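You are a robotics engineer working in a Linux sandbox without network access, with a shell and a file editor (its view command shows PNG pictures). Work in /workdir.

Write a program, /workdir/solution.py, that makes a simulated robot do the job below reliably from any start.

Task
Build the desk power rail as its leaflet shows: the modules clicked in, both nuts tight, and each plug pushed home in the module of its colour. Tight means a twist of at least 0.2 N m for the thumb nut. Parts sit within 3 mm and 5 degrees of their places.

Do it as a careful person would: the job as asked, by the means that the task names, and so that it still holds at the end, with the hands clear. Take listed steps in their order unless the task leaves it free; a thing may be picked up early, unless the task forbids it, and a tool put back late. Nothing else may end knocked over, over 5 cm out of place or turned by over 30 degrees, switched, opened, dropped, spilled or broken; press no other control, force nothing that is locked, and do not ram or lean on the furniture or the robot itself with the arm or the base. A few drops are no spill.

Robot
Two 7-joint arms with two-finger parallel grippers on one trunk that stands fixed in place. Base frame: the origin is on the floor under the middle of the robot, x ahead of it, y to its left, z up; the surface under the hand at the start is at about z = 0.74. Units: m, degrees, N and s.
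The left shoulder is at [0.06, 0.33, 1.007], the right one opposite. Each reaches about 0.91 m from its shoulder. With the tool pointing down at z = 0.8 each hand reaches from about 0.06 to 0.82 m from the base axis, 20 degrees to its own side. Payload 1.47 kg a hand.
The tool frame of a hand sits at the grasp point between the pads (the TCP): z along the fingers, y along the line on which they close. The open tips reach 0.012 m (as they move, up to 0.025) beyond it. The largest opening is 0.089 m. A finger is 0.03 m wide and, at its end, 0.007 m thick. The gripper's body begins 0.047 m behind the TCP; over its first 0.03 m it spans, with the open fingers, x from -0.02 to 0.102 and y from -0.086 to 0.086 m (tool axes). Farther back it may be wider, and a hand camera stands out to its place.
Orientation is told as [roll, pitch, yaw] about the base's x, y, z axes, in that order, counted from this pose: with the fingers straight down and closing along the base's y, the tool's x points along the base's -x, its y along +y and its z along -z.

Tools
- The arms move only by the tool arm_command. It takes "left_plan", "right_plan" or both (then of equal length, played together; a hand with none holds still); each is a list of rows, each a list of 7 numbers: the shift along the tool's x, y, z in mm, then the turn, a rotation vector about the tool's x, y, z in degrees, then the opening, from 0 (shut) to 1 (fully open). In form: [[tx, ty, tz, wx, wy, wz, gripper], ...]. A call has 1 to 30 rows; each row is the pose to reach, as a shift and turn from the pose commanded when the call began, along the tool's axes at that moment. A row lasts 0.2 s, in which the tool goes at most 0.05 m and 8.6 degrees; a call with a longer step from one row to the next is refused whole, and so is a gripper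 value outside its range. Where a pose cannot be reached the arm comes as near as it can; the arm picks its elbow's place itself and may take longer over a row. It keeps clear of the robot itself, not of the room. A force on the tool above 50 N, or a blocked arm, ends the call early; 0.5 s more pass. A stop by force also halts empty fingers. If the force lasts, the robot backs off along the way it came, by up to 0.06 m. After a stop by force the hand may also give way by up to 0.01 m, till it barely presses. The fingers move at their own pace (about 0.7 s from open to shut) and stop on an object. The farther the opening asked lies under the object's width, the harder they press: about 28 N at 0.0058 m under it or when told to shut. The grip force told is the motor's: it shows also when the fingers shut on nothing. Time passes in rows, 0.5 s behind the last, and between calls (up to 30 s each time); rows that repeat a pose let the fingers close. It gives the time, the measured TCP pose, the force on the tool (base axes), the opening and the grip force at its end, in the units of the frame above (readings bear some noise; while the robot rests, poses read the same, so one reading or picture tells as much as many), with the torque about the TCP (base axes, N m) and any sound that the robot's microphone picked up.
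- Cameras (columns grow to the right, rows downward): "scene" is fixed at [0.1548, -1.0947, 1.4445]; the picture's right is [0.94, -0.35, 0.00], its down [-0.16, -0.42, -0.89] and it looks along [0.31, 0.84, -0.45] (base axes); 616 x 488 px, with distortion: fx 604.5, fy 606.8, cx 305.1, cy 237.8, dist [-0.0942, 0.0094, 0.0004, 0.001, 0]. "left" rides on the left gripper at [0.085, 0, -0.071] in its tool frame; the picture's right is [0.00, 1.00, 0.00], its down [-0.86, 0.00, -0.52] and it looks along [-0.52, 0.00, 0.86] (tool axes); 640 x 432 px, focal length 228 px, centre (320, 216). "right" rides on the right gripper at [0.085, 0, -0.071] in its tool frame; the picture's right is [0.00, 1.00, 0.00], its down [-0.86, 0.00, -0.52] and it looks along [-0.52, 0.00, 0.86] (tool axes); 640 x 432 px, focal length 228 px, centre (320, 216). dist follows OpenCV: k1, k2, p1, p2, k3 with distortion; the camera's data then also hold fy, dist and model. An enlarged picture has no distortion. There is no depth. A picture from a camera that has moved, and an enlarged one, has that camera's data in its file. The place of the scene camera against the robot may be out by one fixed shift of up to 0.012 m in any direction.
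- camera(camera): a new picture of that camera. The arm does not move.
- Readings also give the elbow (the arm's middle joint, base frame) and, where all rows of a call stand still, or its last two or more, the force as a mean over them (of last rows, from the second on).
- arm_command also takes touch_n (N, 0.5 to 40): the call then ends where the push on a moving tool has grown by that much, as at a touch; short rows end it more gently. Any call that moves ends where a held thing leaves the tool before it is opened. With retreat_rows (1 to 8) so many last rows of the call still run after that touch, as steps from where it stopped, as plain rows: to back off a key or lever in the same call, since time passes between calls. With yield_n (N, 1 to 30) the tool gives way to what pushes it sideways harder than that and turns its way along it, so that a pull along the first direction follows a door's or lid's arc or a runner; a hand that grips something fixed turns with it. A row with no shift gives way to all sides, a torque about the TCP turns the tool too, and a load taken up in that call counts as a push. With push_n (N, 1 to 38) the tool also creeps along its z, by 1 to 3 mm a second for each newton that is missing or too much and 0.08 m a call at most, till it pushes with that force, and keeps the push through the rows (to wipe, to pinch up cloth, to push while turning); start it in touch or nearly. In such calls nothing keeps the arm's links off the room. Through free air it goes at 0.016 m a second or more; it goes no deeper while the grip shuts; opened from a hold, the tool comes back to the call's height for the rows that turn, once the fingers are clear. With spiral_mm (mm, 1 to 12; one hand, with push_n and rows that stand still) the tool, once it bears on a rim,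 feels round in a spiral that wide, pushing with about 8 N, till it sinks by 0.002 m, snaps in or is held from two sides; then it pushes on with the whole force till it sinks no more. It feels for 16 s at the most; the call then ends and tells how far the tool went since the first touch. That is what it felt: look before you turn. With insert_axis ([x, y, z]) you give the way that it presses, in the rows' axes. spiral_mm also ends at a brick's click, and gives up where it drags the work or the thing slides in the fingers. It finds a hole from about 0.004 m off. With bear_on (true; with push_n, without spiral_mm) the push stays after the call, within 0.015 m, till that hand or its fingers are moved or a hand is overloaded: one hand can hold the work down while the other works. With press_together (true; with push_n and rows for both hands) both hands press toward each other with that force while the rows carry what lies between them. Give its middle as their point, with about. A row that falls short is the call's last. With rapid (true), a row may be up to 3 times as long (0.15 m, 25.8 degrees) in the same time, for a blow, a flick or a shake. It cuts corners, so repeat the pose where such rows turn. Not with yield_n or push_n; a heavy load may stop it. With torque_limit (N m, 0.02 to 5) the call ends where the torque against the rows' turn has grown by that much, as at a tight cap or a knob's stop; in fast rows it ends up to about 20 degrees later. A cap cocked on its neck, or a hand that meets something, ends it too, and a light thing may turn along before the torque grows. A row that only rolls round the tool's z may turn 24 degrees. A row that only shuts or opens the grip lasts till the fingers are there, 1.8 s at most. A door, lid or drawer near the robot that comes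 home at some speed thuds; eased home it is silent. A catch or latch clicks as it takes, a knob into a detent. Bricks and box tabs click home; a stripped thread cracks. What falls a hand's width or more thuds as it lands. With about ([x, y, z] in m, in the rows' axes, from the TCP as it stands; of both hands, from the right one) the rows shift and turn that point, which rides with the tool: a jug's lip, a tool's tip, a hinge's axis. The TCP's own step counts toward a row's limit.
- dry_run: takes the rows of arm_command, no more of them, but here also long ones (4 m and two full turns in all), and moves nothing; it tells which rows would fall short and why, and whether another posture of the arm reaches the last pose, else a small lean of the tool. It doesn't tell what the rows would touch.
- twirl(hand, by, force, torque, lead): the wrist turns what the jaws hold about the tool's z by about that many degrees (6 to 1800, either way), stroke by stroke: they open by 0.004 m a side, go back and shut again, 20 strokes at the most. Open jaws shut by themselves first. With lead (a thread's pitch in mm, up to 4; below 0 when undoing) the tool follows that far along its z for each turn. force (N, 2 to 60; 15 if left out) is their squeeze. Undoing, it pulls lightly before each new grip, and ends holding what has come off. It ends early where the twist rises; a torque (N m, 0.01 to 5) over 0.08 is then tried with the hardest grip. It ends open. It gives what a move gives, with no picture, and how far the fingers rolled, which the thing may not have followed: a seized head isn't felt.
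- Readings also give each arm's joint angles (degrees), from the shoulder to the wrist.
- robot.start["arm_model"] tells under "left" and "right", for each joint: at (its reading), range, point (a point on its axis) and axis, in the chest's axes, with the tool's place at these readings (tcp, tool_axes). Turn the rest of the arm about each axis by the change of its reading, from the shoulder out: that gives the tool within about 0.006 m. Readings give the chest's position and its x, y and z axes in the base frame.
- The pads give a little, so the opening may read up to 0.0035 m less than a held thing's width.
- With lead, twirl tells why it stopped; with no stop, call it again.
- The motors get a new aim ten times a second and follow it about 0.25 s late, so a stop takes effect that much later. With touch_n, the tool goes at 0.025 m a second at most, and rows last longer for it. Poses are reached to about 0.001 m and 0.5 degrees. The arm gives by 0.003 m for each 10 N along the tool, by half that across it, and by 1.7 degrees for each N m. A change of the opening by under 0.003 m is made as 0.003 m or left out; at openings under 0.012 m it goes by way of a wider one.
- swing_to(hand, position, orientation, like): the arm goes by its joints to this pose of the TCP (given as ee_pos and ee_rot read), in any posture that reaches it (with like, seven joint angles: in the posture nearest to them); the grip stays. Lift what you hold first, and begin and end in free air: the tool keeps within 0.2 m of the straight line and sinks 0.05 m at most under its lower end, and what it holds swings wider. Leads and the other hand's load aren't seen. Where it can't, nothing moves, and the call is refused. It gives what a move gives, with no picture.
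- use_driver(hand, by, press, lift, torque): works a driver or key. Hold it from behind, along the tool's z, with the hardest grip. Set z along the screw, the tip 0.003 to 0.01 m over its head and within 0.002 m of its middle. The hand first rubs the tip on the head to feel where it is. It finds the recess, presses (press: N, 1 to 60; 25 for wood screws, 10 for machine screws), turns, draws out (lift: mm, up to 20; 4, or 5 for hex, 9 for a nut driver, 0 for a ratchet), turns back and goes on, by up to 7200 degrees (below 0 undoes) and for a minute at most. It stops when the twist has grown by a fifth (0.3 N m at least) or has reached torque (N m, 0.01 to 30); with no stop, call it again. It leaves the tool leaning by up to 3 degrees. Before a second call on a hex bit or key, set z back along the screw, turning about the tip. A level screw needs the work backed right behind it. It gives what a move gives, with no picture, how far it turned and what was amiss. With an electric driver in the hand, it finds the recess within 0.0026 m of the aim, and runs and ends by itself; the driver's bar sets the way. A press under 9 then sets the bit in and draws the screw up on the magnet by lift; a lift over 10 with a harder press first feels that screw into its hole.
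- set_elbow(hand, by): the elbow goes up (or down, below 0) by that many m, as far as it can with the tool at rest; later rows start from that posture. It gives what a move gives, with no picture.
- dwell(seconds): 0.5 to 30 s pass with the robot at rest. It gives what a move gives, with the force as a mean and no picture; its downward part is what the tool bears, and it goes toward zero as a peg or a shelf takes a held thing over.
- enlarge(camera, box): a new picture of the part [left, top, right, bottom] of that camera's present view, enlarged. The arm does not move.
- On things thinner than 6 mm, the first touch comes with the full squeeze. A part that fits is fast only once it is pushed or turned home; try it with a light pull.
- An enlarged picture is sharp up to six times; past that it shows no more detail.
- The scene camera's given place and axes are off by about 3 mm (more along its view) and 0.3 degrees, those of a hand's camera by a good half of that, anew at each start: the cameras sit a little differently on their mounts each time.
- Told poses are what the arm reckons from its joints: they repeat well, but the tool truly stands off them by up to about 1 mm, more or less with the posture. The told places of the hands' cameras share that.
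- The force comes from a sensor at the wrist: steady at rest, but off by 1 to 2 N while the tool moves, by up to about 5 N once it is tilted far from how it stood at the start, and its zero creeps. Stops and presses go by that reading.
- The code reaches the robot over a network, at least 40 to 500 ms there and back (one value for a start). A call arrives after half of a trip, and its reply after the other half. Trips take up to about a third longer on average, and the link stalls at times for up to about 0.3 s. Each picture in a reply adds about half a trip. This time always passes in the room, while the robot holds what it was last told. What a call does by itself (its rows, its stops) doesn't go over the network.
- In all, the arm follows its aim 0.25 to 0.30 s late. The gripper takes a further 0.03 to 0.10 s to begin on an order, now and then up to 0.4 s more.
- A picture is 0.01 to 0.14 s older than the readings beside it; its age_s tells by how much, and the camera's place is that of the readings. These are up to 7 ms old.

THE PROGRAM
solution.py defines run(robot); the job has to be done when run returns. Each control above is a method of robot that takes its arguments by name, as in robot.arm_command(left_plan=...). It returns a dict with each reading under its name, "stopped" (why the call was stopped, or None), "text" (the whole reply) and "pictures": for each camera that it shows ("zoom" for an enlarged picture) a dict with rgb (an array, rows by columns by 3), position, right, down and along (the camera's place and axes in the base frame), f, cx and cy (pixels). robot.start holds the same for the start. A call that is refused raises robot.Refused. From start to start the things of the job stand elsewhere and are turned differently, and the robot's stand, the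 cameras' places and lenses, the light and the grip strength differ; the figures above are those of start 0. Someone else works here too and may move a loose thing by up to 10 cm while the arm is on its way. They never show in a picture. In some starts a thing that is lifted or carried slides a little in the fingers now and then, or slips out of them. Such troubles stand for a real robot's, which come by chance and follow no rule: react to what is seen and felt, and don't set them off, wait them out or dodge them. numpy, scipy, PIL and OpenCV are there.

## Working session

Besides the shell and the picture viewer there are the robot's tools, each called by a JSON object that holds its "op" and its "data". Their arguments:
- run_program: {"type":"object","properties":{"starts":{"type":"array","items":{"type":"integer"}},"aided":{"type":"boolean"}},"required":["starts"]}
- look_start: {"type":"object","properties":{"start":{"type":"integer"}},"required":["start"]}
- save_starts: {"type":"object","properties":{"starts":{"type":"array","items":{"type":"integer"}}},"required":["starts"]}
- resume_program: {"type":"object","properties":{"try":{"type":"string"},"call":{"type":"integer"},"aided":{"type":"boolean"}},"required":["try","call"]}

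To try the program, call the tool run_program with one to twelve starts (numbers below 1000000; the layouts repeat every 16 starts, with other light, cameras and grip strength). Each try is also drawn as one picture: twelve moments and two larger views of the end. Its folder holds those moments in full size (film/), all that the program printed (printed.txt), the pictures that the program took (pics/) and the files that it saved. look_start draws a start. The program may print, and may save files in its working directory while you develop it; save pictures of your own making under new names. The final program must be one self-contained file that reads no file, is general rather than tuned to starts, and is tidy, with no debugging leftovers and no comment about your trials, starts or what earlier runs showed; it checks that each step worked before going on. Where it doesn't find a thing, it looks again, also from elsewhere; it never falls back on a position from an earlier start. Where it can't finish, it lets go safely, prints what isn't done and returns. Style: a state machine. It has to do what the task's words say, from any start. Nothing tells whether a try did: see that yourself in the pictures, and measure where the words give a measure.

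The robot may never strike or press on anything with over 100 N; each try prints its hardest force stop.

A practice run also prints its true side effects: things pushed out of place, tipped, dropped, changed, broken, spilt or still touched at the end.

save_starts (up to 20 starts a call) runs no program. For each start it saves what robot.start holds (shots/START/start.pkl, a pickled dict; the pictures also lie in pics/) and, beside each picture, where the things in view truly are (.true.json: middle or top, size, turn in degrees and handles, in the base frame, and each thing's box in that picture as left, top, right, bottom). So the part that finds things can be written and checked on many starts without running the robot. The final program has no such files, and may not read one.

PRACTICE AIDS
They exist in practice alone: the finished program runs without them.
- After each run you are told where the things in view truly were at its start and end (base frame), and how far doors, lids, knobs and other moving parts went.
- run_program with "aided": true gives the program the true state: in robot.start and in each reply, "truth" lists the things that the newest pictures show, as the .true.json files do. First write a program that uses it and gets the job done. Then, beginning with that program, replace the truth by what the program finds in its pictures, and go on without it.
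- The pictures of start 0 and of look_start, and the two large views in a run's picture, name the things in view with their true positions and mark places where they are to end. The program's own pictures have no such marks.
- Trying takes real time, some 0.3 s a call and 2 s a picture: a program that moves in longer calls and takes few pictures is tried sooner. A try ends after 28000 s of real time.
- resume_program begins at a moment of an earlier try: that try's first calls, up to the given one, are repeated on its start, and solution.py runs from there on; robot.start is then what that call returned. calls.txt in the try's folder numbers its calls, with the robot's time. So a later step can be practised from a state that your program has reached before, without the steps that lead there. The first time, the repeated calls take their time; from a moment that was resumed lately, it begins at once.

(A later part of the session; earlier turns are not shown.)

```bash
cd /workdir; cat src/i_plan.py; cat dev/lib.py; cat dev/show.py dev/seg.py
```

```text
# ------------------------------------------------------ planning grasps and moves

PAD_WIDTH, HOVER = 32.6 * MM, 45 * MM
LEAN_RANGE, DROP_ANGLE = (-35, 64), 15

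# For each kind of part: the axes along which the fingers may close as it goes in, how far the hand may
# lean then, and the heights (mm) above its seat at which it is lined up, under which its lowest point has
# found the way in, and under which it is home.
Fitting = collections.namedtuple("Fitting", "axes lean entry inside home")
FITTINGS = {"module": Fitting("y", 16, 32, 10.5, 1.8), "block": Fitting("xy", 21, 42, 6, 5),
            "fascia": Fitting("y", 11, 29, 2.2, 2.2), "nut": Fitting("xy", 26, 17, 8.5, 1.8),
            "plug": Fitting("xy", 61, 21, -1.5, 2.2)}

# `hold` is the tool's pose in the part's frame, `goal` the pose that the part is to be given.
Move = collections.namedtuple("Move", "part arm hold width opening goal final")


def hand_boxes(gap, opening=None):
    return np.concatenate([finger_boxes(gap, opening), HAND_BOXES])


def tilts(poses):
    return np.degrees(np.arccos(np.clip(-poses[..., 2, 2], -1, 1)))


def way_out(tool):
    """The direction nearest to straight up in which the fingers slide off a part."""
    return unit(Z - tool[2, 1] * tool[:3, 1])


def raised(poses, height):
    return np.array([shifted(T, height * way_out(T)) for T in poses])


@functools.cache
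def holds(shape):
    """For each line along which the fingers can close: its name, the width, tool poses and their costs."""
    if shape is NUT:
        lines = [("x", turn(Z, yaw), 25.2 * MM, box(0, 1, (5, 15))) for yaw in range(0, 180, 30)]
    elif shape is FASCIA:
        lines = [("y", turn(Z, 90), 52 * MM, box(0, 50, (0, 11)))]
    else:
        size = shape.bounds[1] - shape.bounds[0]
        lines = []
        for axis, name in enumerate("xy" if shape.rounding or shape is SWITCH else "xyz"):
            wide = np.array([b for b in shape.boxes if axis == 2 or b[1, axis] - b[0, axis] > size[axis] - 1.5 * MM])
            face = np.array([wide[:, 0].min(axis=0), wide[:, 1].max(axis=0)])
            lines.append((name, np.roll(np.eye(3), -axis, axis=1), size[axis], np.roll(face, -axis, axis=1)))
    groups = []
    for name, axes, width, face in lines:
        centre, size = axes @ face.mean(axis=0), face[1] - face[0]
        points = np.array(list(itertools.product([0], *[np.linspace(-0.47, 0.47, 14)] * 2))) * size @ axes.T
        shifts = np.array(list(itertools.product(np.arange(-10.5, 11, 1.75), [0], np.arange(-14, 12, 1.5)))) * MM
        poses, costs = [], []
        for side, spin in itertools.product((1, -1), range(0, 360, 5)):
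            closing, approach = side * axes[:, 0], turn(axes[:, 0], spin) @ -axes[:, 2]
            R = np.column_stack([np.cross(closing, approach), closing, approach])
            local = points @ R - shifts[:, None]
            cover = ((np.abs(local[..., 0]) < PAD_WIDTH / 2) & (local[..., 2] < 0)).mean(axis=1)
            keep = cover > (0.32 if shape is NUT else 0.2)
            poses += [pose(centre + R @ (shift - tip_depth(width) * Z), R) for shift in shifts[keep]]
            costs += list(1.5 * np.maximum(0.7 - cover[keep], 0) + np.abs(shifts[keep] / MM) @ [0.02, 0, 0.004])
        groups.append((name, width, np.array(poses), np.array(costs)))
    return groups


def best_of_each_turn(poses, costs):
    """Indices of the cheapest pose for each rotation, the cheapest first."""
    order = np.argsort(costs)
    keys = np.round(poses[order, :3, :3].reshape(len(order), 9), 3) + 0.0
    return order[np.sort(np.unique(keys, axis=0, return_index=True)[1])]


def tightness(gaps):
    """The cost of passing close to things; infinite where the hand would touch."""
    return np.where(gaps > 1.2 * MM, 0.8 * (1 - np.minimum(gaps / (4.5 * MM), 1)), np.inf)


class Planner:
    """Chooses grasps, resting places, viewpoints and routes that are clear and in reach."""

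    def __init__(self, bench, arms):
        self.bench, self.arms = bench, arms
        self.chance, self.whim = np.random.default_rng(0), 0.0

    def vary(self, count):
        """Noise on costs, so that a retry is not the same try again."""
        return self.whim * self.chance.random(count)

    @staticmethod
    def strain(arm, poses, height=HOVER):
        """The cost of an arm's posture at these poses and above them; infinite out of reach."""
        slack = arm.chain.solve(np.concatenate([poses, raised(poses, height)]))[1].reshape(2, -1).min(axis=0)
        return np.where(slack > 5, np.maximum(30 - slack, 0) / 30, np.inf)

    def grasps(self, part, margin):
        """The clear grasps of a part where it lies, in groups as `holds` gives them."""
        room = self.bench.room(part)
        for name, width, poses, costs in holds(part.shape):
            tools = part.pose @ poses
            tips = tools[:, 2, 3] + tip_depth(width) * tools[:, 2, 2] - np.abs(tools[:, 2, 0]) * (PAD_WIDTH / 2 - 2 * MM)
            keep = (tilts(tools) < 62) & (np.abs(tools[:, 2, 1]) < 0.62) & (tips > part.shape.lowest(part.pose))
            if keep.any():
                tools = tools[keep]
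                cost = costs[keep] + tightness(room.clearance(hand_boxes(width, width + margin), tools, 5 * MM))
                cost += 0.012 * tilts(tools) + np.abs(tools[:, 2, 1]) + self.vary(len(cost))
                if np.isfinite(cost).any():
                    yield name, width, poses[keep][np.isfinite(cost)], cost[np.isfinite(cost)]

    def seats(self, part):
        """The poses in which a part counts as being in its place."""
        step = 30 if part.kind == "nut" else 360 if part.label or part.kind == "plug" else 180
        return [self.bench.seat(part) @ pose(R=turn(Z, yaw)) for yaw in range(0, 360, step)]

    def direct(self, part, grasps, margin):
        """The best move that takes a part straight to its seat, or None."""
        fitting, room, options = FITTINGS[part.kind], self.bench.room(part), []
        for (name, width, poses, costs), seat in itertools.product(grasps, self.seats(part)):
            keep = tilts(seat @ poses) < fitting.lean
            if name in fitting.axes and keep.any():
                tools = seat @ poses[keep]
                cost = costs[keep] + tightness(room.clearance(hand_boxes(width, width + 8 * MM), tools, 5 * MM))
                cost += 0.05 * tilts(tools) - 0.15 * tools[:, :3, 0] @ seat[:3, 0] * (part.kind == "module")
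                options += [(cost[i], poses[keep][i], width, seat) for i in best_of_each_turn(tools, cost) if np.isfinite(cost[i])]
        options = sorted(options, key=first)[:150]
        if not options:
            return None
        costs, poses, widths, seats = map(np.array, zip(*options))
        totals = np.array([costs + self.strain(arm, part.pose @ poses) + 1.5 * self.strain(arm, seats @ poses)
                           + 0.3 * (arm.sign * part.pose[1, 3] < 0) for arm in self.arms])
        a, i = np.unravel_index(totals.argmin(), totals.shape)
        if np.isfinite(totals[a, i]):
            return Move(part, self.arms[a], poses[i], widths[i], widths[i] + margin, seats[i], True)

    @staticmethod
    def set_downs(part, width, poses):
        """For each face that these grasps can bring down: the hand's leans and their costs."""
        closing = poses[0, :3, 1]
        across = Z if abs(closing[2]) < 0.5 else X
        hand = np.vstack([corners(b) for b in hand_boxes(width)])
        for up in (turn(closing, spin) @ across for spin in (0, 90, 180, 270)):
            rise = abs(up[2]) if part.kind == "block" else up[2]
            if part.kind == "plug" and abs(rise) > 0.5 or part.kind == "fascia" and rise < 0.5:
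                continue
            wanted = np.degrees(np.arctan2(poses[:, :3, 0] @ up, -poses[:, :3, 2] @ up))
            for slant in (0, 0.5 * DROP_ANGLE, DROP_ANGLE):
                leans = wanted - slant * np.sign(wanted)
                tool_up = np.column_stack([np.sin(np.radians(leans)), 0 * leans, -np.cos(np.radians(leans))])
                part_up = np.einsum("njk,nk->nj", poses[:, :3, :3], tool_up)
                gaps = (tool_up @ hand.T).min(axis=1) + (poses[:, :3, 3] * part_up).sum(axis=1) \
                    - (part_up @ part.shape.hull.T).min(axis=1)
                costs = 10 * (1 - rise) + 0.5 * abs(up[1]) + 0.012 * np.abs(leans) + 0.025 * slant + tightness(gaps)
                yield leans, np.where((leans > LEAN_RANGE[0]) & (leans < LEAN_RANGE[1]), costs, np.inf)

    def resting_place(self, part, arm, hold, width, lean, start):
        """A free pose on the table for the part in this hold, where an arm that reaches its seat can take it."""
        bench, seat = self.bench, self.bench.seat(part)
        room, level = bench.room(part), bench.rail[2, 3] + TABLE * MM
        spots = apply(bench.rail, np.array(list(itertools.product(range(-300, 301, 50), (-145, -205), [TABLE]))) * MM)
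        others = Room(bench.known(part) + [(BOARD, bench.rail)])
        spots = spots[others.distances(spots).min(axis=1) > 55 * MM + (part.shape.radius if part.kind == "fascia" else 0) / 8]
        above = np.array([pose(p + 0.03 * Z, hand_down(180)) for p in (seat[:3, 3] + 0.03 * Z, *spots)])
        strains = np.array([self.strain(other, above) for other in self.arms])
        onward = (strains[:, :1] + strains[:, 1:]).min(axis=0) + 2 * np.linalg.norm(spots - seat[:3, 3], axis=1)
        goals = np.array([part.shape.resting(hand_down(yaw, lean) @ hold[:3, :3].T, spot, level)
                          for spot in spots for yaw in range(0, 360, 30)]).reshape(-1, 4, 4)
        tools = goals @ hold
        costs = np.repeat(onward, 12) + 2 * np.linalg.norm(tools[:, :3, 3] - start[:3, 3], axis=1) + self.vary(len(tools))
        costs += 0.1 * (1 - tools[:, :3, 1] @ start[:3, 1]) + np.where(others.clearance(part.shape.solids, goals) > 12 * MM, 0, np.inf)
        costs += 3 * tightness(others.clearance(hand_boxes(width, width + 12 * MM), tools) / 3)
        costs += np.where(room.clearance(HAND_BOXES, tools) > 4 * MM, 0, np.inf)
        keep = np.isfinite(costs)
        if keep.any():
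            costs = costs[keep] + 1.5 * self.strain(arm, tools[keep])
            if np.isfinite(costs.min()):
                return goals[keep][costs.argmin()]

    def transfer(self, part, grasps, margin):
        """The best move that sets a part down on the table, as nearly upright as can be, or None."""
        options = []
        for _, width, poses, costs in grasps:
            for leans, extra in self.set_downs(part, width, poses):
                options += [(costs[i] + extra[i], poses[i], width, leans[i])
                            for i in best_of_each_turn(poses, costs + extra) if np.isfinite(extra[i])]
        if not options:
            return None
        costs, poses, widths, leans = map(np.array, zip(*sorted(options, key=first)[:600]))
        totals = np.array([costs + self.strain(arm, part.pose @ poses) + 0.3 * (arm.sign * part.pose[1, 3] < 0) for arm in self.arms])
        for a, i in list(zip(*np.unravel_index(np.argsort(totals, axis=None), totals.shape)))[:8]:
            if np.isfinite(totals[a, i]):
                goal = self.resting_place(part, self.arms[a], poses[i], widths[i], leans[i], part.pose @ poses[i])
                if goal is not None:
                    return Move(part, self.arms[a], poses[i], widths[i], widths[i] + margin, goal, False)

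    def next_move(self, part, may_seat=True):
        """A move that brings the part to its seat or nearer to being seated, or None."""
        for margin in (14 * MM, 7 * MM):
            grasps = list(self.grasps(part, margin))
            move = may_seat and self.direct(part, grasps, margin) or self.transfer(part, grasps, margin)
            if move:
                return move

    def put_away(self, move):
        """A place on the table for a part that is already in the hand, or None."""
        part, start = move.part, move.arm.tool
        ways = [(costs[0], leans[0]) for leans, costs in self.set_downs(part, move.width, move.hold[None])]
        for cost, lean in sorted(ways)[:3]:
            goal = self.resting_place(part, move.arm, move.hold, move.width, lean if np.isfinite(cost) else 0, start)
            if goal is not None:
                return move._replace(goal=goal, final=False)

    def viewpoints(self, place, height=0.2, baseline=0.16):
        """An arm and two poses of its tool from which the camera sees the place."""
        options = []
        jitter = 0.08 * (self.vary(3) - self.whim / 2)
        for yaw, lean, back in itertools.product((180, 135, -135, 90, -90), (15, 30, 45), (0, 0.05, 0.1, 0.15)):
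            R = hand_down(yaw, lean)
            eyes = place + jitter + np.array([[-back, side * baseline / 2, height] for side in (-1, 1)])
            local = (place - eyes) @ R @ NOMINAL_MOUNT[:3, :3]
            if (np.abs(local[:, :2] / local[:, 2:] - [0, -0.3]) < [0.8, 0.36]).all():
                options.append((abs(yaw % 360 - 180) / 90 + lean / 45 + 8 * back, [pose(eye - R @ NOMINAL_MOUNT[:3, 3], R) for eye in eyes]))
        costs, pairs = map(np.array, zip(*options))
        tools = pairs.reshape(-1, 4, 4)
        blocked = np.where(self.bench.room().clearance(hand_boxes(FULL_GAP), tools) > 14 * MM, 0, np.inf)
        totals = np.array([costs + (self.strain(arm, tools, 0) + blocked).reshape(-1, 2).sum(axis=1)
                           + 0.3 * (arm.sign * place[1] < 0) for arm in self.arms])
        a, i = np.unravel_index(totals.argmin(), totals.shape)
        if not np.isfinite(totals[a, i]):
            raise Setback("no view of the place is in reach")
        return self.arms[a], sorted(pairs[i], key=lambda T: apart(T, self.arms[a].aim)[0])

    def upright(self, tips, gap, yaws, present):
        """An arm, the present one if it can, and a pose of its tool with the finger tips straight down at a place."""
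        tools = np.array([pose(tips + tip_depth(gap) * Z, hand_down(heading(self.bench.rail) + yaw)) for yaw in yaws])
        costs = tightness(self.bench.room().clearance(hand_boxes(gap), raised(tools, 3 * MM), 5 * MM))
        costs += [apart(T, present.aim)[1] / 500 for T in tools]
        totals = np.array([costs + self.strain(arm, tools) + 0.5 * (arm is not present) for arm in self.arms])
        a, i = np.unravel_index(totals.argmin(), totals.shape)
        if not np.isfinite(totals[a, i]):
            raise Setback("there is no room for the fingers")
        return self.arms[a], tools[i]

    def route(self, arm, goal, load=None):
        """Rows that go up, across and down to the goal, no higher than it takes to be clear."""
        room = self.bench.room(*([load.part] if load else [])) if self.bench.rail is not None else None
        start, step, best = arm.aim, 25 * MM if load else ROW_SHIFT, (-np.inf, None)
        for lift in np.array([0, 12, 25, 40, 60, 85, 120, 160]) * MM:
            top = min(start[2, 3], goal[2, 3]) + lift
            up, over = (shifted(T, max(top - T[2, 3], 0) * Z) for T in (start, goal))
            for wind in (0, -1, 1):
                across = np.array([up, *arm.path(over, up, 15 * MM, wind)])
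                if room and (room.clearance(hand_boxes(*sorted([arm.gap, arm.opening])), across).min() < 12 * MM or
                             load and room.clearance(load.part.shape.solids, across @ inverse(load.hold)).min() < 12 * MM):
                    continue
                rows = [T for a, b, w in ((start, up, 0), (up, over, wind), (over, goal, 0))
                        if w or apart(a, b)[0] > 0.5 * MM or apart(a, b)[1] > 0.3 for T in arm.path(b, a, step, w)] or [goal]
                slack = arm.follows(rows)
                best = max(best, (slack, rows), key=first)
                if slack > 4:
                    return rows
        if best[0] > -20:
            return best[1]
import pickle,time,glob,sys,os
for f in sorted(glob.glob('/workdir/src/[a-i]_*.py')): exec(compile(open(f).read(),f,'exec'))
np.set_printoptions(precision=4,suppress=True,linewidth=200)
def load(fn):
    d=pickle.load(open(fn if fn.endswith('.pkl') else fn+'.pkl','rb'))
    if 'png' in d: d['rgb']=cv2.imdecode(np.frombuffer(d['png'],np.uint8),1)[:,:,::-1].copy()
    if 'camera' not in d:
        d['camera']=pose(d['position'],Rotation.from_matrix(np.array([d['right'],d['down'],d['along']]).T).as_matrix()); d['tool']=d['camera']@inverse(NOMINAL_MOUNT); d['gap']=FULL_GAP
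    p=Picture(d,d['camera'],d['tool'],d['gap']); p.extra=d.get('extra'); p.name=fn
    return p
def sheet(out,ims,cols=3,scale=1.0,gain=1.0,labels=None):
    o=[]
    for i,im in enumerate(ims):
        im=np.clip(im[:,:,::-1]*gain,0,255).astype('uint8')
        if scale!=1: im=cv2.resize(im,None,fx=scale,fy=scale,interpolation=cv2.INTER_AREA if scale<1 else cv2.INTER_CUBIC)
        im=np.ascontiguousarray(im)
        if labels: cv2.putText(im,str(labels[i]),(4,14),0,0.45,(0,255,255),1)
        o.append(im)
    H=max(i.shape[0] for i in o);W=max(i.shape[1] for i in o)
    o=[cv2.copyMakeBorder(i,0,H-i.shape[0],0,W-i.shape[1],0) for i in o]
    while len(o)%cols: o.append(np.zeros_like(o[0]))
    cv2.imwrite('/workdir/view/'+out+'.png',np.vstack([np.hstack(o[i:i+cols]) for i in range(0,len(o),cols)]))
def overlay(pic,items,up=1,gain=1.0,screens=no_screens):
    im=np.clip(pic.rgb*gain,0,255).astype('uint8')
    if up!=1: im=cv2.resize(im,None,fx=up,fy=up,interpolation=cv2.INTER_CUBIC)
    for shape,T in items:
        l=visible_edges(shape,T,pic,screens)
        if not len(l): continue
        m,s,w,ln=measure(l,T,pic,0.6*MM)
        for uv,mm,ss in zip(pic.project(apply(T,l[:,:3])),m,s):
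            ok=ss*np.exp(-(mm/0.36/MM)**2)
            cv2.circle(im,tuple(np.round(((uv+0.5)*up-0.5)*16).astype(int)),20,(0,255,255) if ok>0.3 else (255,0,255),-1,cv2.LINE_AA,4)
    return im
def all_lines(shape,eye):
    h=shape.hides; shape.hides=lambda e,p,g=0: np.zeros(len(p),bool)
    l=shape.edges(eye); shape.hides=h
    return l
def bundle(make,par,free,inst,reaches=(1.2,0.8,0.6,0.5,0.5,0.4,0.4),screens=no_screens,verbose=True,psig=3.0):
    """inst: list of dict(pics,T,leeway,prior)"""
    par=dict(par); par0=dict(par)
    for reach in np.array(reaches)*MM:
        sh=make(**par); pert=[make(**{**par,k:par[k]+1e-4}) for k in free]
        H=np.eye(len(free))/psig**2; g=np.array([par0[k]-par[k] for k in free])/psig**2; back=[]; sc=[]
        for I in inst:
            T=I['T']; Js=[];Ms=[];Ws=[];F=[]
            for p in I['pics']:
                eye=apply(inverse(T),p.eye); L=all_lines(sh,eye)
                P=apply(T,L[:,:3]); uv=p.project(P)
                keep=~sh.hides(eye,L[:,:3])&((uv>4)&(uv<p.size-5)).all(1)
                for s,S,m in screens(p): keep&=~s.hides(apply(inverse(S),p.eye),apply(inverse(S),P),m)
                if keep.sum()<3: continue
                miss,st,ways,ln=measure(L[keep],T,p,reach)
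                D=[]
                for q in pert:
                    L2=all_lines(q,eye)
                    D.append((((L2[keep,:3]-L[keep,:3])@T[:3,:3].T)*ways).sum(1)/1e-4 if len(L2)==len(L) else np.zeros(keep.sum()))
                lev=(L[keep,:3]-sh.middle)@T[:3,:3].T
                Js.append(np.column_stack([ways,np.cross(lev,ways)]+D)); Ms.append(miss); Ws.append(ln*st/(1+(miss/(0.5*reach))**2)**2/(1.5*reach)**2)
                F.append((st*np.exp(-(miss/0.36/MM)**2)@ln/ln.sum()))
            J=np.vstack(Js);M=np.concatenate(Ms);W=np.concatenate(Ws); I['score']=np.mean(F)
            A=(J.T*W)@J; b=(J.T*W)@M
            lw=np.array(I.get('leeway',[20]*3+[40]*3))*np.repeat([MM,np.pi/180],3); S=I.get('prior',T)
            drift=np.concatenate([apply(S,sh.middle)-apply(T,sh.middle),np.radians(rotvec(S[:3,:3]@T[:3,:3].T))])
            A[:6,:6]+=np.diag(1/lw**2); b[:6]+=drift/lw**2
            Ai=np.linalg.inv(A[:6,:6]); H+=A[6:,6:]-A[6:,:6]@Ai@A[:6,6:]; g+=b[6:]-A[6:,:6]@Ai@b[:6]; back.append((Ai,A[:6,6:],b[:6]))
        d=np.linalg.solve(H,g)
        for k,x in zip(free,d): par[k]+=x
        for I,(Ai,B,b) in zip(inst,back):
            step=Ai@(b-B@d); T=I['T']; R=Rotation.from_rotvec(step[3:]).as_matrix()@T[:3,:3]
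            I['T']=pose(apply(T,sh.middle)+step[:3]-R@sh.middle,R)
    if verbose: print({k:(round(float(par[k]),2),round(float(s),2)) for k,s in zip(free,np.sqrt(np.diag(np.linalg.inv(H))))},'score %.2f'%np.mean([I['score'] for I in inst]))
    return par
RUNS=sorted(glob.glob('/workdir/runs/00[67]_*/'))
def finger_marks(px=15,pz=11,bx=16.3,bt=6.4,cz=10.6,py=0,g=44.4):
    m=[]
    for s in (-1,1):
        P=lambda x,y,z: np.array([x,s*(g+y),z])*MM
        m+=[stroke(P(bx,bt,-2),P(bx,bt,8),0.5*MM),stroke(P(15.3,2.8,cz),P(15.3,5.4,cz),0.15*MM),
            stroke(P(-11,py,pz),P(11,py,pz),1.0*MM),stroke(P(-px,py,-8),P(-px,py,7),0.8*MM)]
    return Shape([box(1,1,(-60,-59))],marks=m,bare=True)
_mounts={}
def mount_of(d,h):
    if (d,h) not in _mounts:
        pics=[load(d+f'fing_{h}_{k}') for k in 'ab']
        for p in pics: p.camera=NOMINAL_MOUNT
        T,s=max((fit(finger_marks(),pose(NOMINAL_MOUNT[:3,2]*k*MM),pics,WIDE+FINE,leeway=[5,5,5,.15,.15,.15]) for k in (-3,0,3)),key=lambda x:x[1])
        _mounts[d,h]=(inverse(T)@NOMINAL_MOUNT,T,s,pics)
    return _mounts[d,h]
def cload(f):
    p=load(f); h='left' if 'left' in os.path.basename(f) else 'right'
    p.camera=p.tool@mount_of(os.path.dirname(f)+'/',h)[0]; p.hand=h
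    return p
def truth_of(d):
    return pickle.load(open(d+'truth.pkl','rb'))
def rail_truth(d):
    c=[t for t in truth_of(d) if t['name']=='red charger'][0]['centre']
    return pose([c[0]-0.18,c[1]-0.3,0.758],turn(Z,-90))
def ortho(p,T,xr,yr,z,res=0.25,grid=10):
    xs=np.arange(xr[0],xr[1],res); ys=np.arange(yr[1],yr[0],-res)
    G=np.stack(list(np.meshgrid(xs,ys))+[np.full((len(ys),len(xs)),z)],-1)*MM
    im=cv2.remap(p.rgb,p.project(apply(T,G)).astype(np.float32),None,cv2.INTER_CUBIC)
    if grid:
        for x in range(int(np.ceil(xr[0]/grid))*grid,int(xr[1]),grid):
            u=int(round((x-xr[0])/res)); cv2.line(im,(u,0),(u,8),(0,255,255)); cv2.putText(im,str(x),(u-10,20),0,0.35,(0,255,255))
        for y in range(int(np.ceil(yr[0]/grid))*grid,int(yr[1]),grid):
            v=int(round((yr[1]-y)/res)); cv2.line(im,(0,v),(8,v),(0,255,255)); cv2.putText(im,str(y),(10,v+4),0,0.35,(0,255,255))
    return im
def tri(obs):
    A=np.zeros((3,3));b=np.zeros(3)
    for p,uv in obs:
        r=unit(p.rays(np.array(uv,float))); P=np.eye(3)-np.outer(r,r); A+=P; b+=P@p.eye
    x=np.linalg.solve(A,b)
    return x,[np.round(p.project(x)-uv,1) for p,uv in obs]
def board_points():
    g=lambda xr,yr: [[x,y,0] for x in np.arange(*xr,8) for y in np.arange(*yr,8)]
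    return np.array(g((-380,380),(-70,-42))+g((-380,380),(42,64))+g((-100,380),(130,235))+g((-380,-215),(-42,140))+g((215,380),(-42,140)))*MM
_bal={}
def bload(f):
    p=cload(f); d=os.path.dirname(f)+'/'
    if (d,p.hand) not in _bal:
        c=np.vstack([sample(cload(g),apply(rail_truth(d),board_points())) for g in glob.glob(d+f'survey_{p.hand}*')])
        _bal[d,p.hand]=np.median(tones(c,0)[1],0)-BOARD_TINT
    p.balance=_bal[d,p.hand]
    return p
def part_named(n):
    return [p for p in leaflet_parts() if p.name.endswith(n)][0]
def levels_at(T,place):
    l=apply(inverse(T),place)[:2]; out=np.max(np.maximum(BOARD.bounds[0,:2]-l,l-BOARD.bounds[1,:2]))
    return [0.758+z*MM for z,ok in ((TABLE,out>-0.035),(0,out<0.02)) if ok]
_load=load
def load(fn):
    p=_load(fn); d=pickle.load(open(fn if fn.endswith('.pkl') else fn+'.pkl','rb'))
    if 'balance' in d: p.balance=np.array(d['balance'])
    return p
def snap(f):
    s=pickle.load(open(f,'rb')); b=Bench(); b.rail=s['rail']
    for p,d in zip(b.parts,s['parts']): vars(p).update(d)
    return s,b
def pics_after(d,call,upto):
    return [f for f in sorted(glob.glob(d+'p*.pkl')) if call<int(f[-8:-4])<=upto]
def states(d):
    out=[]
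    for l in open(d+'log.txt'):
        import re
        m=re.match(r'([A-Z_]+) (.*?)\s+call (\d+)',l)
        if m: out.append((m[1],m[2],int(m[3])))
    return [(a,b,c,(out[i+1][2] if i+1<len(out) else 99999)) for i,(a,b,c) in enumerate(out)]
def true_near(p,part,place):
    key=part.name.replace('first ','').replace('second ','')
    c=[t for t in p.extra or [] if key in t['name']]
    return min(c,key=lambda t:np.linalg.norm(t['centre']-place)) if c else None
def true_rail(p,b):
    """rail origin from the truth of seated modules and plugs in the holder"""
    est=[]
    for q in b.parts:
        if q.kind=='module' and q.placed: off=q.seat[:3,3]
        elif q.kind=='plug' and not q.placed: off=np.array([q.stand,HOLDER_Y,0])*MM
        else: continue
        off=turn(Z,-90)@off; t=true_near(p,q,b.rail[:3,3]+off)
        if t is not None and np.linalg.norm((t['centre']-off-b.rail[:3,3])[:2])<0.006 and t['tilt']<4: est.append((t['centre']-off)[:2])
    return pose([*np.mean(est,0),0.758],turn(Z,-90)) if est else None
exec(open('/workdir/dev/lib.py').read())
d=glob.glob('/workdir/runs/%s*/'%sys.argv[1])[0]
ns=[int(a) for a in sys.argv[2:] if a.isdigit()]
names=[a for a in sys.argv[2:] if not a.isdigit()]
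fs=sorted(glob.glob(d+'p*.pkl'))
pics=[]
for n in ns:
    f=min(fs,key=lambda f:abs(int(f[-8:-4])-n)); p=load(f); pics.append(p)
    for t in p.extra or []:
        if any(a in t['name'] for a in names): print(f[-9:-4],t)
sheet('show',[p.rgb for p in pics],cols=min(len(pics),2 if len(pics)<=4 else 3),scale=1.0 if len(pics)<=4 else 0.7,labels=[p.name[-9:-4] for p in pics])
import sys,re
d,a,b=sys.argv[1],int(sys.argv[2]),int(sys.argv[3]); c=0
import glob
for l in open(glob.glob('/workdir/runs/%s*/log.txt'%d)[0]):
    m=re.match(r'\s+#(\d+)',l)
    if m: c=int(m[1])
    if a<=c<=b and not l.endswith(' picture\n'):
        l=re.sub(r"stopped in row (\d+) \(\w+ hand\): ",r'STOP\1 ',l).replace('the force on the tool changed by as much as was asked','touch').replace('it sank and bears again, or is held from two sides','sank').replace("tool went since the first touch",'went').replace("'push_n'",'P').replace("'touch_n'",'T').replace("'spiral_mm'",'S').replace(', ',',')
        print(re.sub(' +',' ',l.rstrip())[:230])
```

```bash
cd /workdir; cat src/g_sight.py src/e_fit.py
```

```text
# ------------------------------------------------------------ finding things

BOARD_TINT = np.array([0.21, 0.29])
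WAYS = 8
FACES_UP = [np.eye(3), turn(X, 180), turn(Y, 90), turn(X, 90)]
LYING, STANDING = (20, 20, 0.7, 0.5, 0.5, 40), (2, 2, 0.5, 0.7, 0.7, 2)


def ramp(value, low, high):
    return np.clip((value - low) / (high - low), 0, 1)


def tones(rgb, balance):
    """Log brightness and the two log channel ratios."""
    log = np.log(np.asarray(rgb, np.float32) + 2)
    return log.mean(axis=-1), log[..., :2] - log[..., 1:] - balance


def likeness(colour, tint):
    """How well tints agree with a colour's hue; white, grey and black are all neutral."""
    strength = np.linalg.norm(tint, axis=-1)
    if colour not in COLOURS:
        return 1 - ramp(strength, *((0.07, 0.17) if colour == "white" else (0.12, 0.24)))
    hue, full = COLOURS[colour]
    off = (np.degrees(np.arctan2(tint[..., 1], tint[..., 0])) - hue + 180) % 360 - 180
    warm = 40 < hue < 100
    return (1 - ramp(np.abs(off), *((9, 17) if warm else (20, 35)))) * ramp(strength / full, *((0.5, 0.7) if warm else (0.25, 0.5)))


def sample(picture, points):
    """The colours at those of the points that the picture shows."""
    pixels = np.round(picture.project(points)).astype(int)
    pixels = pixels[((pixels >= 0) & (pixels < picture.size)).all(axis=1)]
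    return picture.field.level(0)[0][pixels[:, 1], pixels[:, 0]]


def covered(picture, things):
    """A mask of the pixels on these (shape, pose) pairs."""
    mask = np.zeros(picture.size[::-1], np.uint8)
    for shape, T in things:
        for solid in shape.solids:
            outline = np.clip(picture.project(apply(T, corners(solid))), -5000, 5000).astype(np.int32)
            cv2.fillConvexPoly(mask, cv2.convexHull(outline), 255)
    return mask


class Plan:
    """A picture redrawn on a level grid round a centre; rows run along the base's x."""

    def __init__(self, picture, centre, half, cell, hidden=()):
        self.picture, self.centre, self.cell = picture, np.asarray(centre), cell
        self.half = np.round(np.broadcast_to(half, 2) / cell).astype(int)
        steps = np.meshgrid(*(np.arange(-n, n + 1) * cell for n in self.half), 0.0, indexing="ij")
        self.points = self.centre + np.stack(steps, axis=-1)[:, :, 0]
        self.pixels = picture.project(self.points).astype(np.float32)
        pixel = np.linalg.norm(picture.eye - self.centre) / picture.f
        smooth = cv2.GaussianBlur(picture.rgb.astype(np.float32), (0, 0), float(np.clip(0.45 * cell / pixel, 0.5, 4)))
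        self.image = cv2.remap(smooth, self.pixels, None, cv2.INTER_LINEAR, borderMode=cv2.BORDER_REPLICATE)
        self.seen = self.clear_of([(picture.fingers, picture.tool), *hidden])
        self.shade, self.tint = tones(self.image, picture.balance)

    def contrast(self):
        """Log brightness against the wider surroundings."""
        shade = np.clip(self.shade * 40, 0, 255).astype(np.uint8)
        return (shade - cv2.medianBlur(shade, 51).astype(np.float32)) / 40

    def clear_of(self, things):
        free = cv2.remap(255 - covered(self.picture, things), self.pixels, None, cv2.INTER_NEAREST)
        return cv2.erode(free, np.ones((3, 3), np.uint8)) > 0

    def cells(self, points):
        eye = self.picture.eye
        flat = (points - eye)[:, :2] * ((self.centre[2] - eye[2]) / (points[:, 2:] - eye[2]))
        return (eye[:2] + flat - self.centre[:2]) / self.cell + self.half

    def edge_layers(self):
        """For each direction of an edge, how strongly one passes near each cell."""
        gx, gy = (cv2.Sobel(self.image, cv2.CV_32F, *order, scale=1 / 8) for order in ((0, 1), (1, 0)))
        xx, xy, yy = (gx * gx).sum(axis=2), (gx * gy).sum(axis=2), (gy * gy).sum(axis=2)
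        slope, way = np.sqrt(np.hypot(xx - yy, 2 * xy)), np.arctan2(2 * xy, xx - yy)
        grain = np.median(slope[self.seen]) if self.seen.any() else 1.0
        clear = np.maximum(slope - 1.5 * grain, 0) * self.seen
        strength = clear / (clear + 2 + 2 * grain)
        layers = [strength * (0.5 - 0.5 * np.cos(way - 2 * np.pi * k / WAYS)) ** 5 for k in range(WAYS)]
        layers = np.array([cv2.GaussianBlur(layer.astype(np.float32), (0, 0), 1.0) for layer in layers])
        return layers - 0.7 * layers.mean(axis=0)


def outline(points, flat, count):
    """Points evenly spaced round the convex hull of points whose flat image is given."""
    loop = points[cv2.convexHull(flat.astype(np.float32), returnPoints=False)[:, 0]]
    loop = np.vstack([loop, loop[:1]])
    way = np.append(0, np.cumsum(np.linalg.norm(np.diff(loop, axis=0), axis=1)))
    return np.column_stack([np.interp((np.arange(count) + 0.5) * way[-1] / count, way, values) for values in loop.T])


def match(shape, poses, plans, reach, colour=None):
    """Slide each pose level by up to `reach`; gives (score, pose) pairs, the best first."""
    cell = plans[0].cell
    n = np.round(np.broadcast_to(reach, 2) / cell).astype(int)
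    windows = []
    for plan in plans:
        paint = likeness(colour, plan.tint) * plan.seen if colour else 0 * plan.shade
        layers = np.concatenate([plan.edge_layers(), [cv2.blur(paint.astype(np.float32), (3, 3))]])
        windows.append(np.lib.stride_tricks.sliding_window_view(layers, 2 * n + 1, axis=(1, 2)))
    found, paints = [], np.repeat([0.4, -0.3], 16) / 16
    for T in poses:
        total, back = 0, inverse(T)
        for plan, window in zip(plans, windows):
            lines = shape.sketch(apply(back, plan.picture.eye))
            at, ahead, hull = (plan.cells(apply(T, p)) for p in (lines[:, :3], lines[:, :3] + lines[:, 3:] * cell, shape.hull))
            run, rim = ahead - at, outline(hull, hull, 16)
            outward = 2.5 * unit(rim - rim.mean(axis=0))
            way = np.round(np.arctan2(run[:, 1], run[:, 0]) / np.pi * WAYS).astype(int) % WAYS
            weight = np.minimum(np.hypot(*run.T), 1)
            weight = np.concatenate([weight / weight.sum(), paints]).astype(np.float32)
            cells = np.round(np.vstack([at, rim - outward, rim + outward])).astype(int)
            i, j = np.clip(cells - n, 0, np.array(window.shape[1:3]) - 1).T
            total = total + np.tensordot(weight, window[np.append(way, [WAYS] * len(paints)), i, j], 1)
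        best = np.unravel_index(np.argmax(total), total.shape)
        found.append((float(total[best]) / len(plans), shifted(T, [*((best - n) * cell), 0])))
    return sorted(found, key=first, reverse=True)


def spread(count):
    """Directions spread evenly over the sphere."""
    z, round_ = 1 - (2 * np.arange(count) + 1) / count, np.arange(count) * np.pi * (3 - 5 ** 0.5)
    return np.column_stack([np.sqrt(1 - z * z) * np.cos(round_), np.sqrt(1 - z * z) * np.sin(round_), z])


def attitudes(part, flat):
    """Rotations in which a part may lie: on a face, or in any way at all."""
    if part.kind == "nut":
        return FACES_UP[:2] + [turn(Z, yaw) @ FACES_UP[2] for yaw in range(0, 360, 15)] if flat else \
            [align(Z, axis) for axis in spread(200)]
    if flat:
        return [turn(Z, yaw) @ R for k, R in enumerate(FACES_UP) for yaw in range(0, 180 if k < 2 else 360, 10)]
    return [align(Z, axis) @ turn(Z, spin) for axis in spread(220) if axis[2] > 0 for spin in range(0, 180, 14)]


def lookalikes(part, T):
    """The poses in which the part fills about the same space."""
    size = part.shape.bounds[1] - part.shape.bounds[0]
    turns = [np.eye(3), turn(X, 180)]
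    if part.kind != "nut" and abs(size[0] - size[1]) < 3 * MM:
        turns += [R @ turn(Z, 90) for R in turns]
    return [T @ pose(part.shape.middle - R @ part.shape.middle, R) for R in turns]


def distinct(found, part, count):
    """The best poses that differ from one another."""
    kept = []
    for _, T in found:
        axes = [2] if part.kind == "nut" else [0, 1, 2]
        if not any(np.abs((T[:3, axes] * K[:3, axes]).sum(axis=0)).min() > 0.96
                   and np.linalg.norm(apply(T, part.shape.middle) - apply(K, part.shape.middle)) < 7 * MM for K in kept):
            kept.append(T)
            if len(kept) == count:
                break
    return kept


def painted(part, T, pictures, screens=no_screens):
    """How well the colour where the part should show agrees with its own (0 to 1)."""
    shape, shares, shades = part.shape, [], []
    core = max(shape.solids, key=lambda solid: np.prod(solid[1] - solid[0]))
    steps = np.vstack([scale * spread(40) for scale in (0.45, 0.8)])
    inner = apply(T, core.mean(axis=0) + steps * (core[1] - core[0]) / 2)
    around = apply(T, shape.middle) + np.vstack([ring(0, 0, 0, 2 * shape.radius / MM + d, 40)[:, :3] for d in (30, 50)])
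    for picture in pictures:
        inside, outside = sample(picture, inner[unscreened(picture, inner, screens)]), sample(picture, around)
        if len(inside) > 20:
            shade, tint = tones(inside, picture.balance)
            share = likeness(part.colour, tint)
            if part.shape is SWITCH:
                shade, share = np.percentile(shade, 30), np.maximum(share, likeness("red", tint) * (share.mean() > 0.2))
            shares.append(share.mean())
            if len(outside) > 8:
                shades.append(np.median(shade) - np.median(tones(outside, 0)[0]))
    shade = np.mean(shades) if shades else None
    bright = 1.0 if shade is None else {"white": ramp(shade, -0.15, 0.1), "black": 1 - ramp(shade, -0.35, -0.1),
                                        "grey": 1 - ramp(shade, 0.15, 0.35)}.get(part.colour, 1.0)
    return float(np.mean(shares) * bright) if shares else 0.0


def outlined(shape, T, pictures, screens):
    """The share of the shape's outline across which the colour changes."""
    changes = []
    for picture in pictures:
        points = apply(T, shape.hull)
        loop = outline(points, picture.project(points), 60)
        toward = unit(picture.eye - loop)
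        across = unit(np.cross(np.roll(loop, 1, axis=0) - np.roll(loop, -1, axis=0), toward))
        sides = [loop + (side * 2.5 * across + 3 * toward) * MM for side in (-1, 1)]
        keep = unscreened(picture, sides[0], screens) & unscreened(picture, sides[1], screens)
        a, b = (np.log(sample(picture, side[keep]) + 4) for side in sides)
        changes += list(ramp(np.linalg.norm(a - b, axis=1), 0.07, 0.2))
    return sum(changes) / (len(changes) + 2)


def lying_flat(shape, T, levels):
    """The nearest pose in which the shape lies on one of its faces on one of the levels."""
    R = T[:3, :3]
    ups = [R[:, 2], unit(Z - R[2, 2] * R[:, 2] + 1e-9)] if shape is NUT else R.T
    up = max(ups, key=lambda axis: abs(axis[2]))
    R, middle = align(up * np.sign(up[2]), Z) @ R, apply(T, shape.middle)
    return min((shape.resting(R, middle, level) for level in levels),
               key=lambda flat: abs(apply(flat, shape.middle)[2] - middle[2]))


def settle(part, T, pictures, levels, screens):
    """Fit a part freely and as lying flat, which wins unless it fits worse; gives (score, pose)."""
    shape = part.shape
    flat, flat_score = fit(shape, lying_flat(shape, T, levels), pictures, WIDE[2:] + FINE, LYING, screens)
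    T, score = fit(shape, T, pictures, WIDE[2:] + FINE, screens=screens)
    score, T = max((flat_score, flat), (0.9 * score, T), key=first)
    score *= ramp(painted(part, T, pictures, screens), *((0.5, 0.92) if part.colour == "white" else (0.1, 0.7)))
    score *= 0.3 + 0.7 * ramp(outlined(shape, T, pictures, screens), 0.55, 0.88)
    return float(score * ramp(shape.lowest(T) - min(levels), -9 * MM, -4 * MM)), T


def likeliest(shape, found, pictures):
    """Of (score, pose) pairs the best, with a bonus for explaining more edges."""
    def merit(pair):
        return pair[0] * sum(len(shape.edges(apply(inverse(pair[1]), p.eye))) for p in pictures) ** 0.25
    return max(found, key=merit)


def recognise(part, pictures, place, levels, screens=no_screens, reach=18 * MM, good=0.55):
    """Search round a place for the part, resting on one of the levels; gives (score, pose)."""
    shape = part.shape
    centre = [*place[:2], np.mean(levels) + 12 * MM]
    plans = [Plan(picture, centre, shape.radius + reach + 35 * MM, 1.3 * MM) for picture in pictures]

    def settled(T):
        return likeliest(shape, [settle(part, V, pictures, levels, screens) for V in lookalikes(part, T)], pictures)

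    found = [] if part.pose is None else [settled(fit(shape, part.pose, pictures, WIDE, screens=screens)[0])]
    for flat in (True, False):
        poses = [shape.resting(R, place, level) for R in attitudes(part, flat) for level in levels]
        rough = [fit(shape, T, pictures, WIDE, screens=screens)[::-1]
                 for T in distinct(match(shape, poses, plans, reach, part.colour), part, 5 if flat else 14)]
        found += map(settled, distinct(sorted(rough, key=first, reverse=True), part, 2 if flat else 3))
        if max(found, key=first)[0] > good:
            break
    return likeliest(shape, found, pictures)


def tidy(part, T):
    """Of the poses that look alike, the one that is most nearly upright."""
    if part.kind == "block" and T[2, 2] < 0:
        return lookalikes(part, T)[1]
    if part.kind == "nut" and abs(T[2, 2]) < 0.999:
        level = unit(np.cross(Z, T[:3, 2]))
        return pose(T[:3, 3], np.column_stack([level, np.cross(T[:3, 2], level), T[:3, 2]]))
    return T


def held_pose(part, hold, picture):
    """Fit a part between the fingers, where it may have slid or turned; gives (score, pose)."""
    shape, axes = part.shape, picture.tool[:3, :3]
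    along = 0.01 if part.kind == "fascia" else 1.0

    def fingers(_):
        return [(picture.fingers, picture.tool, -0.3 * MM)]

    expected = picture.tool @ inverse(hold)
    T, score = fit(shape, expected, [picture], NEAR, (along, 0.4, 1, 0.5, 1.5, 0.5), fingers, axes)
    found = [(1.15 * score, T)]
    for shift, spin in itertools.product((0, 5, 10), (0, -12, 12)):
        start = picture.tool @ pose(shift * MM * Z, turn(Y, spin * min(1.0, 0.03 / shape.radius))) @ inverse(hold)
        T, _ = fit(shape, start, [picture], WIDE, (6 * along, 0.4, 6, 0.5, 12, 0.5), fingers, axes)
        found.append(fit(shape, T, [picture], FINE, (2 * along, 0.2, 2, 0.3, 3, 0.3), fingers, axes)[::-1])
    return max(found, key=first)


def top_face(part, T, picture, x, y):
    """The brightness over a patch (mm) of a module's top, scaled to the patch's median."""
    steps = np.meshgrid(np.arange(*x, 0.25), np.arange(*y, 0.25)[::-1], MODULE_HEIGHT)
    pixels = picture.project(apply(T, np.stack(steps, axis=-1)[:, :, 0] * MM)).astype(np.float32)
    patch = cv2.remap(picture.field.level(0)[0], pixels, None, cv2.INTER_LINEAR).mean(axis=2)
    return patch / (np.median(patch) + 1) - 1


def label_evidence(part, T, picture):
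    """How much the module's label looks as it should in this pose."""
    if part.label == "end":
        return float(np.abs(top_face(part, T, picture, (-7, 7), (-16.5, -11.5))).mean())
    word = np.zeros((60, 120), np.uint8)
    cv2.putText(word, "UPS", (5, 45), cv2.FONT_HERSHEY_SIMPLEX, 1.5, 255, 6)
    x, y, width, height = cv2.boundingRect(word)
    word = cv2.resize(word[y:y + height, x:x + width].astype(np.float32), (54, 22), interpolation=cv2.INTER_AREA)
    patch = top_face(part, T, picture, (-9, 9), (-4.5, 4.5))
    return float(cv2.matchTemplate(patch, cv2.GaussianBlur(word, (0, 0), 1.0), cv2.TM_CCOEFF_NORMED).max())


def right_way_round(part, T, pictures):
    """Of the two poses half a turn apart, the one that has the label right; None if it is not seen."""
    facing = [p for p in pictures if angle(T[:3, 2], p.eye - T[:3, 3]) < 55]
    if not facing:
        return None
    return max((T, T @ HALF_TURN), key=lambda way: sum(label_evidence(part, way, p) for p in facing))


# ---------------------------------------------------- fitting shapes to edges

class EdgeField:
    """Measures how far the nearest edge of a picture lies from expected edge points."""

    def __init__(self, picture):
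        self.picture, self.levels = picture, {}

    def level(self, k):
        """The picture at 1 / 2**k of its size, and the slope that its grain alone gives."""
        if k not in self.levels:
            image = cv2.pyrDown(self.level(k - 1)[0]) if k else \
                cv2.GaussianBlur(self.picture.rgb.astype(np.float32), (0, 0), 0.8)
            slope = np.linalg.norm(image[::3, 2:] - image[::3, :-2], axis=2) / 2
            self.levels[k] = image, float(np.percentile(slope, 35))
        return self.levels[k]

    def search(self, pixels, normals, reach):
        """Offsets along the normals (pixels) and the strengths (0 to 1) of the edges there."""
        k = int(np.clip(np.log2(max(reach, 1) / 3.5), 0, 3))
        image, grain = self.level(k)
        n = int(np.clip(np.ceil(reach / 2 ** k), 2, 9)) + 2
        steps = np.arange(-n, n + 1)
        grid = (pixels[:, None, None] / 2 ** k + steps[:, None] * normals[:, None, None]
                + np.array([-2.0, 0, 2])[:, None, None] * (normals[:, ::-1] * [1, -1])[:, None, None])
        grid = grid.reshape(len(pixels), -1, 2).astype(np.float32)
        values = cv2.remap(image, grid, None, cv2.INTER_LINEAR, borderMode=cv2.BORDER_REPLICATE)
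        values = values.reshape(len(pixels), 3, -1, 3)
        across = values.mean(axis=1)
        slope = np.linalg.norm(across[:, 2:] - across[:, :-2], axis=2) / 2
        along = np.linalg.norm(values[:, 2, 2:-2] - values[:, 0, 2:-2], axis=2) / 4
        before, peak, after = slope[:, :-2], slope[:, 1:-1], slope[:, 2:]
        offsets = (steps[2:-2] + np.clip(0.5 * (after - before) / (2 * peak - before - after + 1e-6), -0.5, 0.5)) * 2 ** k
        clear = np.maximum(peak - 1.5 * along - grain, 0) * ((peak >= before) & (peak >= after))
        strength = clear / (clear + 1.0 + grain)
        best = np.argmax(strength * np.exp(-(offsets / reach) ** 2 * 1.5), axis=1)
        rows = np.arange(len(pixels))
        return offsets[rows, best], strength[rows, best]


def no_screens(picture):
    return ()


def unscreened(picture, points, screens):
    """Which points lie in the picture and behind none of its (shape, pose, margin) screens."""
    pixels = picture.project(points)
    keep = ((pixels > 4) & (pixels < picture.size - 5)).all(axis=1)
    for screen, S, margin in screens(picture):
        back = inverse(S)
        keep[keep] = ~screen.hides(apply(back, picture.eye), apply(back, points[keep]), margin)
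    return keep


def visible_edges(shape, T, picture, screens):
    lines = shape.edges(apply(inverse(T), picture.eye))
    return lines[unscreened(picture, apply(T, lines[:, :3]), screens)]


def measure(lines, T, picture, reach):
    """For each edge point: its miss (m), the edge's strength and the way that a shift acts."""
    points, tangents = apply(T, lines[:, :3]), lines[:, 3:] @ T[:3, :3].T
    pixels = picture.project(points)
    run = picture.project(points + tangents * MM) - pixels
    normals = unit(run[:, ::-1] * [1, -1] + 1e-9)
    scale = ((points - picture.eye) @ picture.camera[:3, 2]) / picture.f
    offsets, strength = picture.field.search(pixels, normals, reach / np.median(scale))
    slant = ((pixels - picture.centre) * normals).sum(axis=1, keepdims=True) / picture.f
    ways = np.hstack([normals, -slant]) @ picture.camera[:3, :3].T
    length = np.minimum(np.linalg.norm(run, axis=1) * scale / MM, 1)
    return offsets * scale, strength, ways, length


WIDE, NEAR, FINE = (4, 4, 3, 2, 1.4, 1, 0.7), (2.5, 1.8, 1.2, 0.8, 0.6, 0.6), (1.0, 0.7, 0.6, 0.6)


def fit(shape, T, pictures, reaches=NEAR, leeway=None, screens=no_screens, axes=np.eye(3)):
    """Move the shape from pose T onto the pictures' edges.

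    `reaches` are the search widths of the rounds (mm). `leeway` (mm and degrees, along
    `axes`) ties the result to T. Gives the pose and the share of edges that were found.
    """
    start, pivot = T, shape.middle
    leeway = np.array([20] * 3 + [40] * 3 if leeway is None else leeway) * np.repeat([MM, np.pi / 180], 3)
    tie = np.kron(np.eye(2), axes.T) / leeway[:, None]
    pixel = min(np.linalg.norm(apply(T, pivot) - p.eye) / p.f for p in pictures)
    for i, reach in enumerate(np.maximum(np.array(reaches) * MM, 1.3 * min(pixel, MM))):
        if i % 3 == 0 or i == len(reaches) - 1:
            seen = [(p, visible_edges(shape, T, p, screens)) for p in pictures]
            seen = [(p, lines) for p, lines in seen if len(lines)]
        if not seen:
            return T, 0.0
        miss, strength, ways, length = map(np.concatenate, zip(*(measure(l, T, p, reach) for p, l in seen)))
        levers = (np.vstack([l[:, :3] for _, l in seen]) - pivot) @ T[:3, :3].T
        J = np.hstack([ways, np.cross(levers, ways)])
        drift = np.concatenate([apply(start, pivot) - apply(T, pivot), np.radians(rotvec(start[:3, :3] @ T[:3, :3].T))])
        step = np.zeros(6)
        for width in reach * np.array([1.0, 0.5, 0.35]):
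            weight = length * strength / (1 + ((miss - J @ step) / width) ** 2) ** 2 / (1.5 * reach) ** 2
            step = np.linalg.solve((J.T * weight) @ J + tie.T @ tie, (J.T * weight) @ miss + tie.T @ tie @ drift)
        R = Rotation.from_rotvec(step[3:]).as_matrix() @ T[:3, :3]
        T = pose(apply(T, pivot) + step[:3] - R @ pivot, R)
    found = strength * np.exp(-((miss - J @ step) / (0.6 * reach)) ** 2)
    return T, float(found @ length / length.sum())
```

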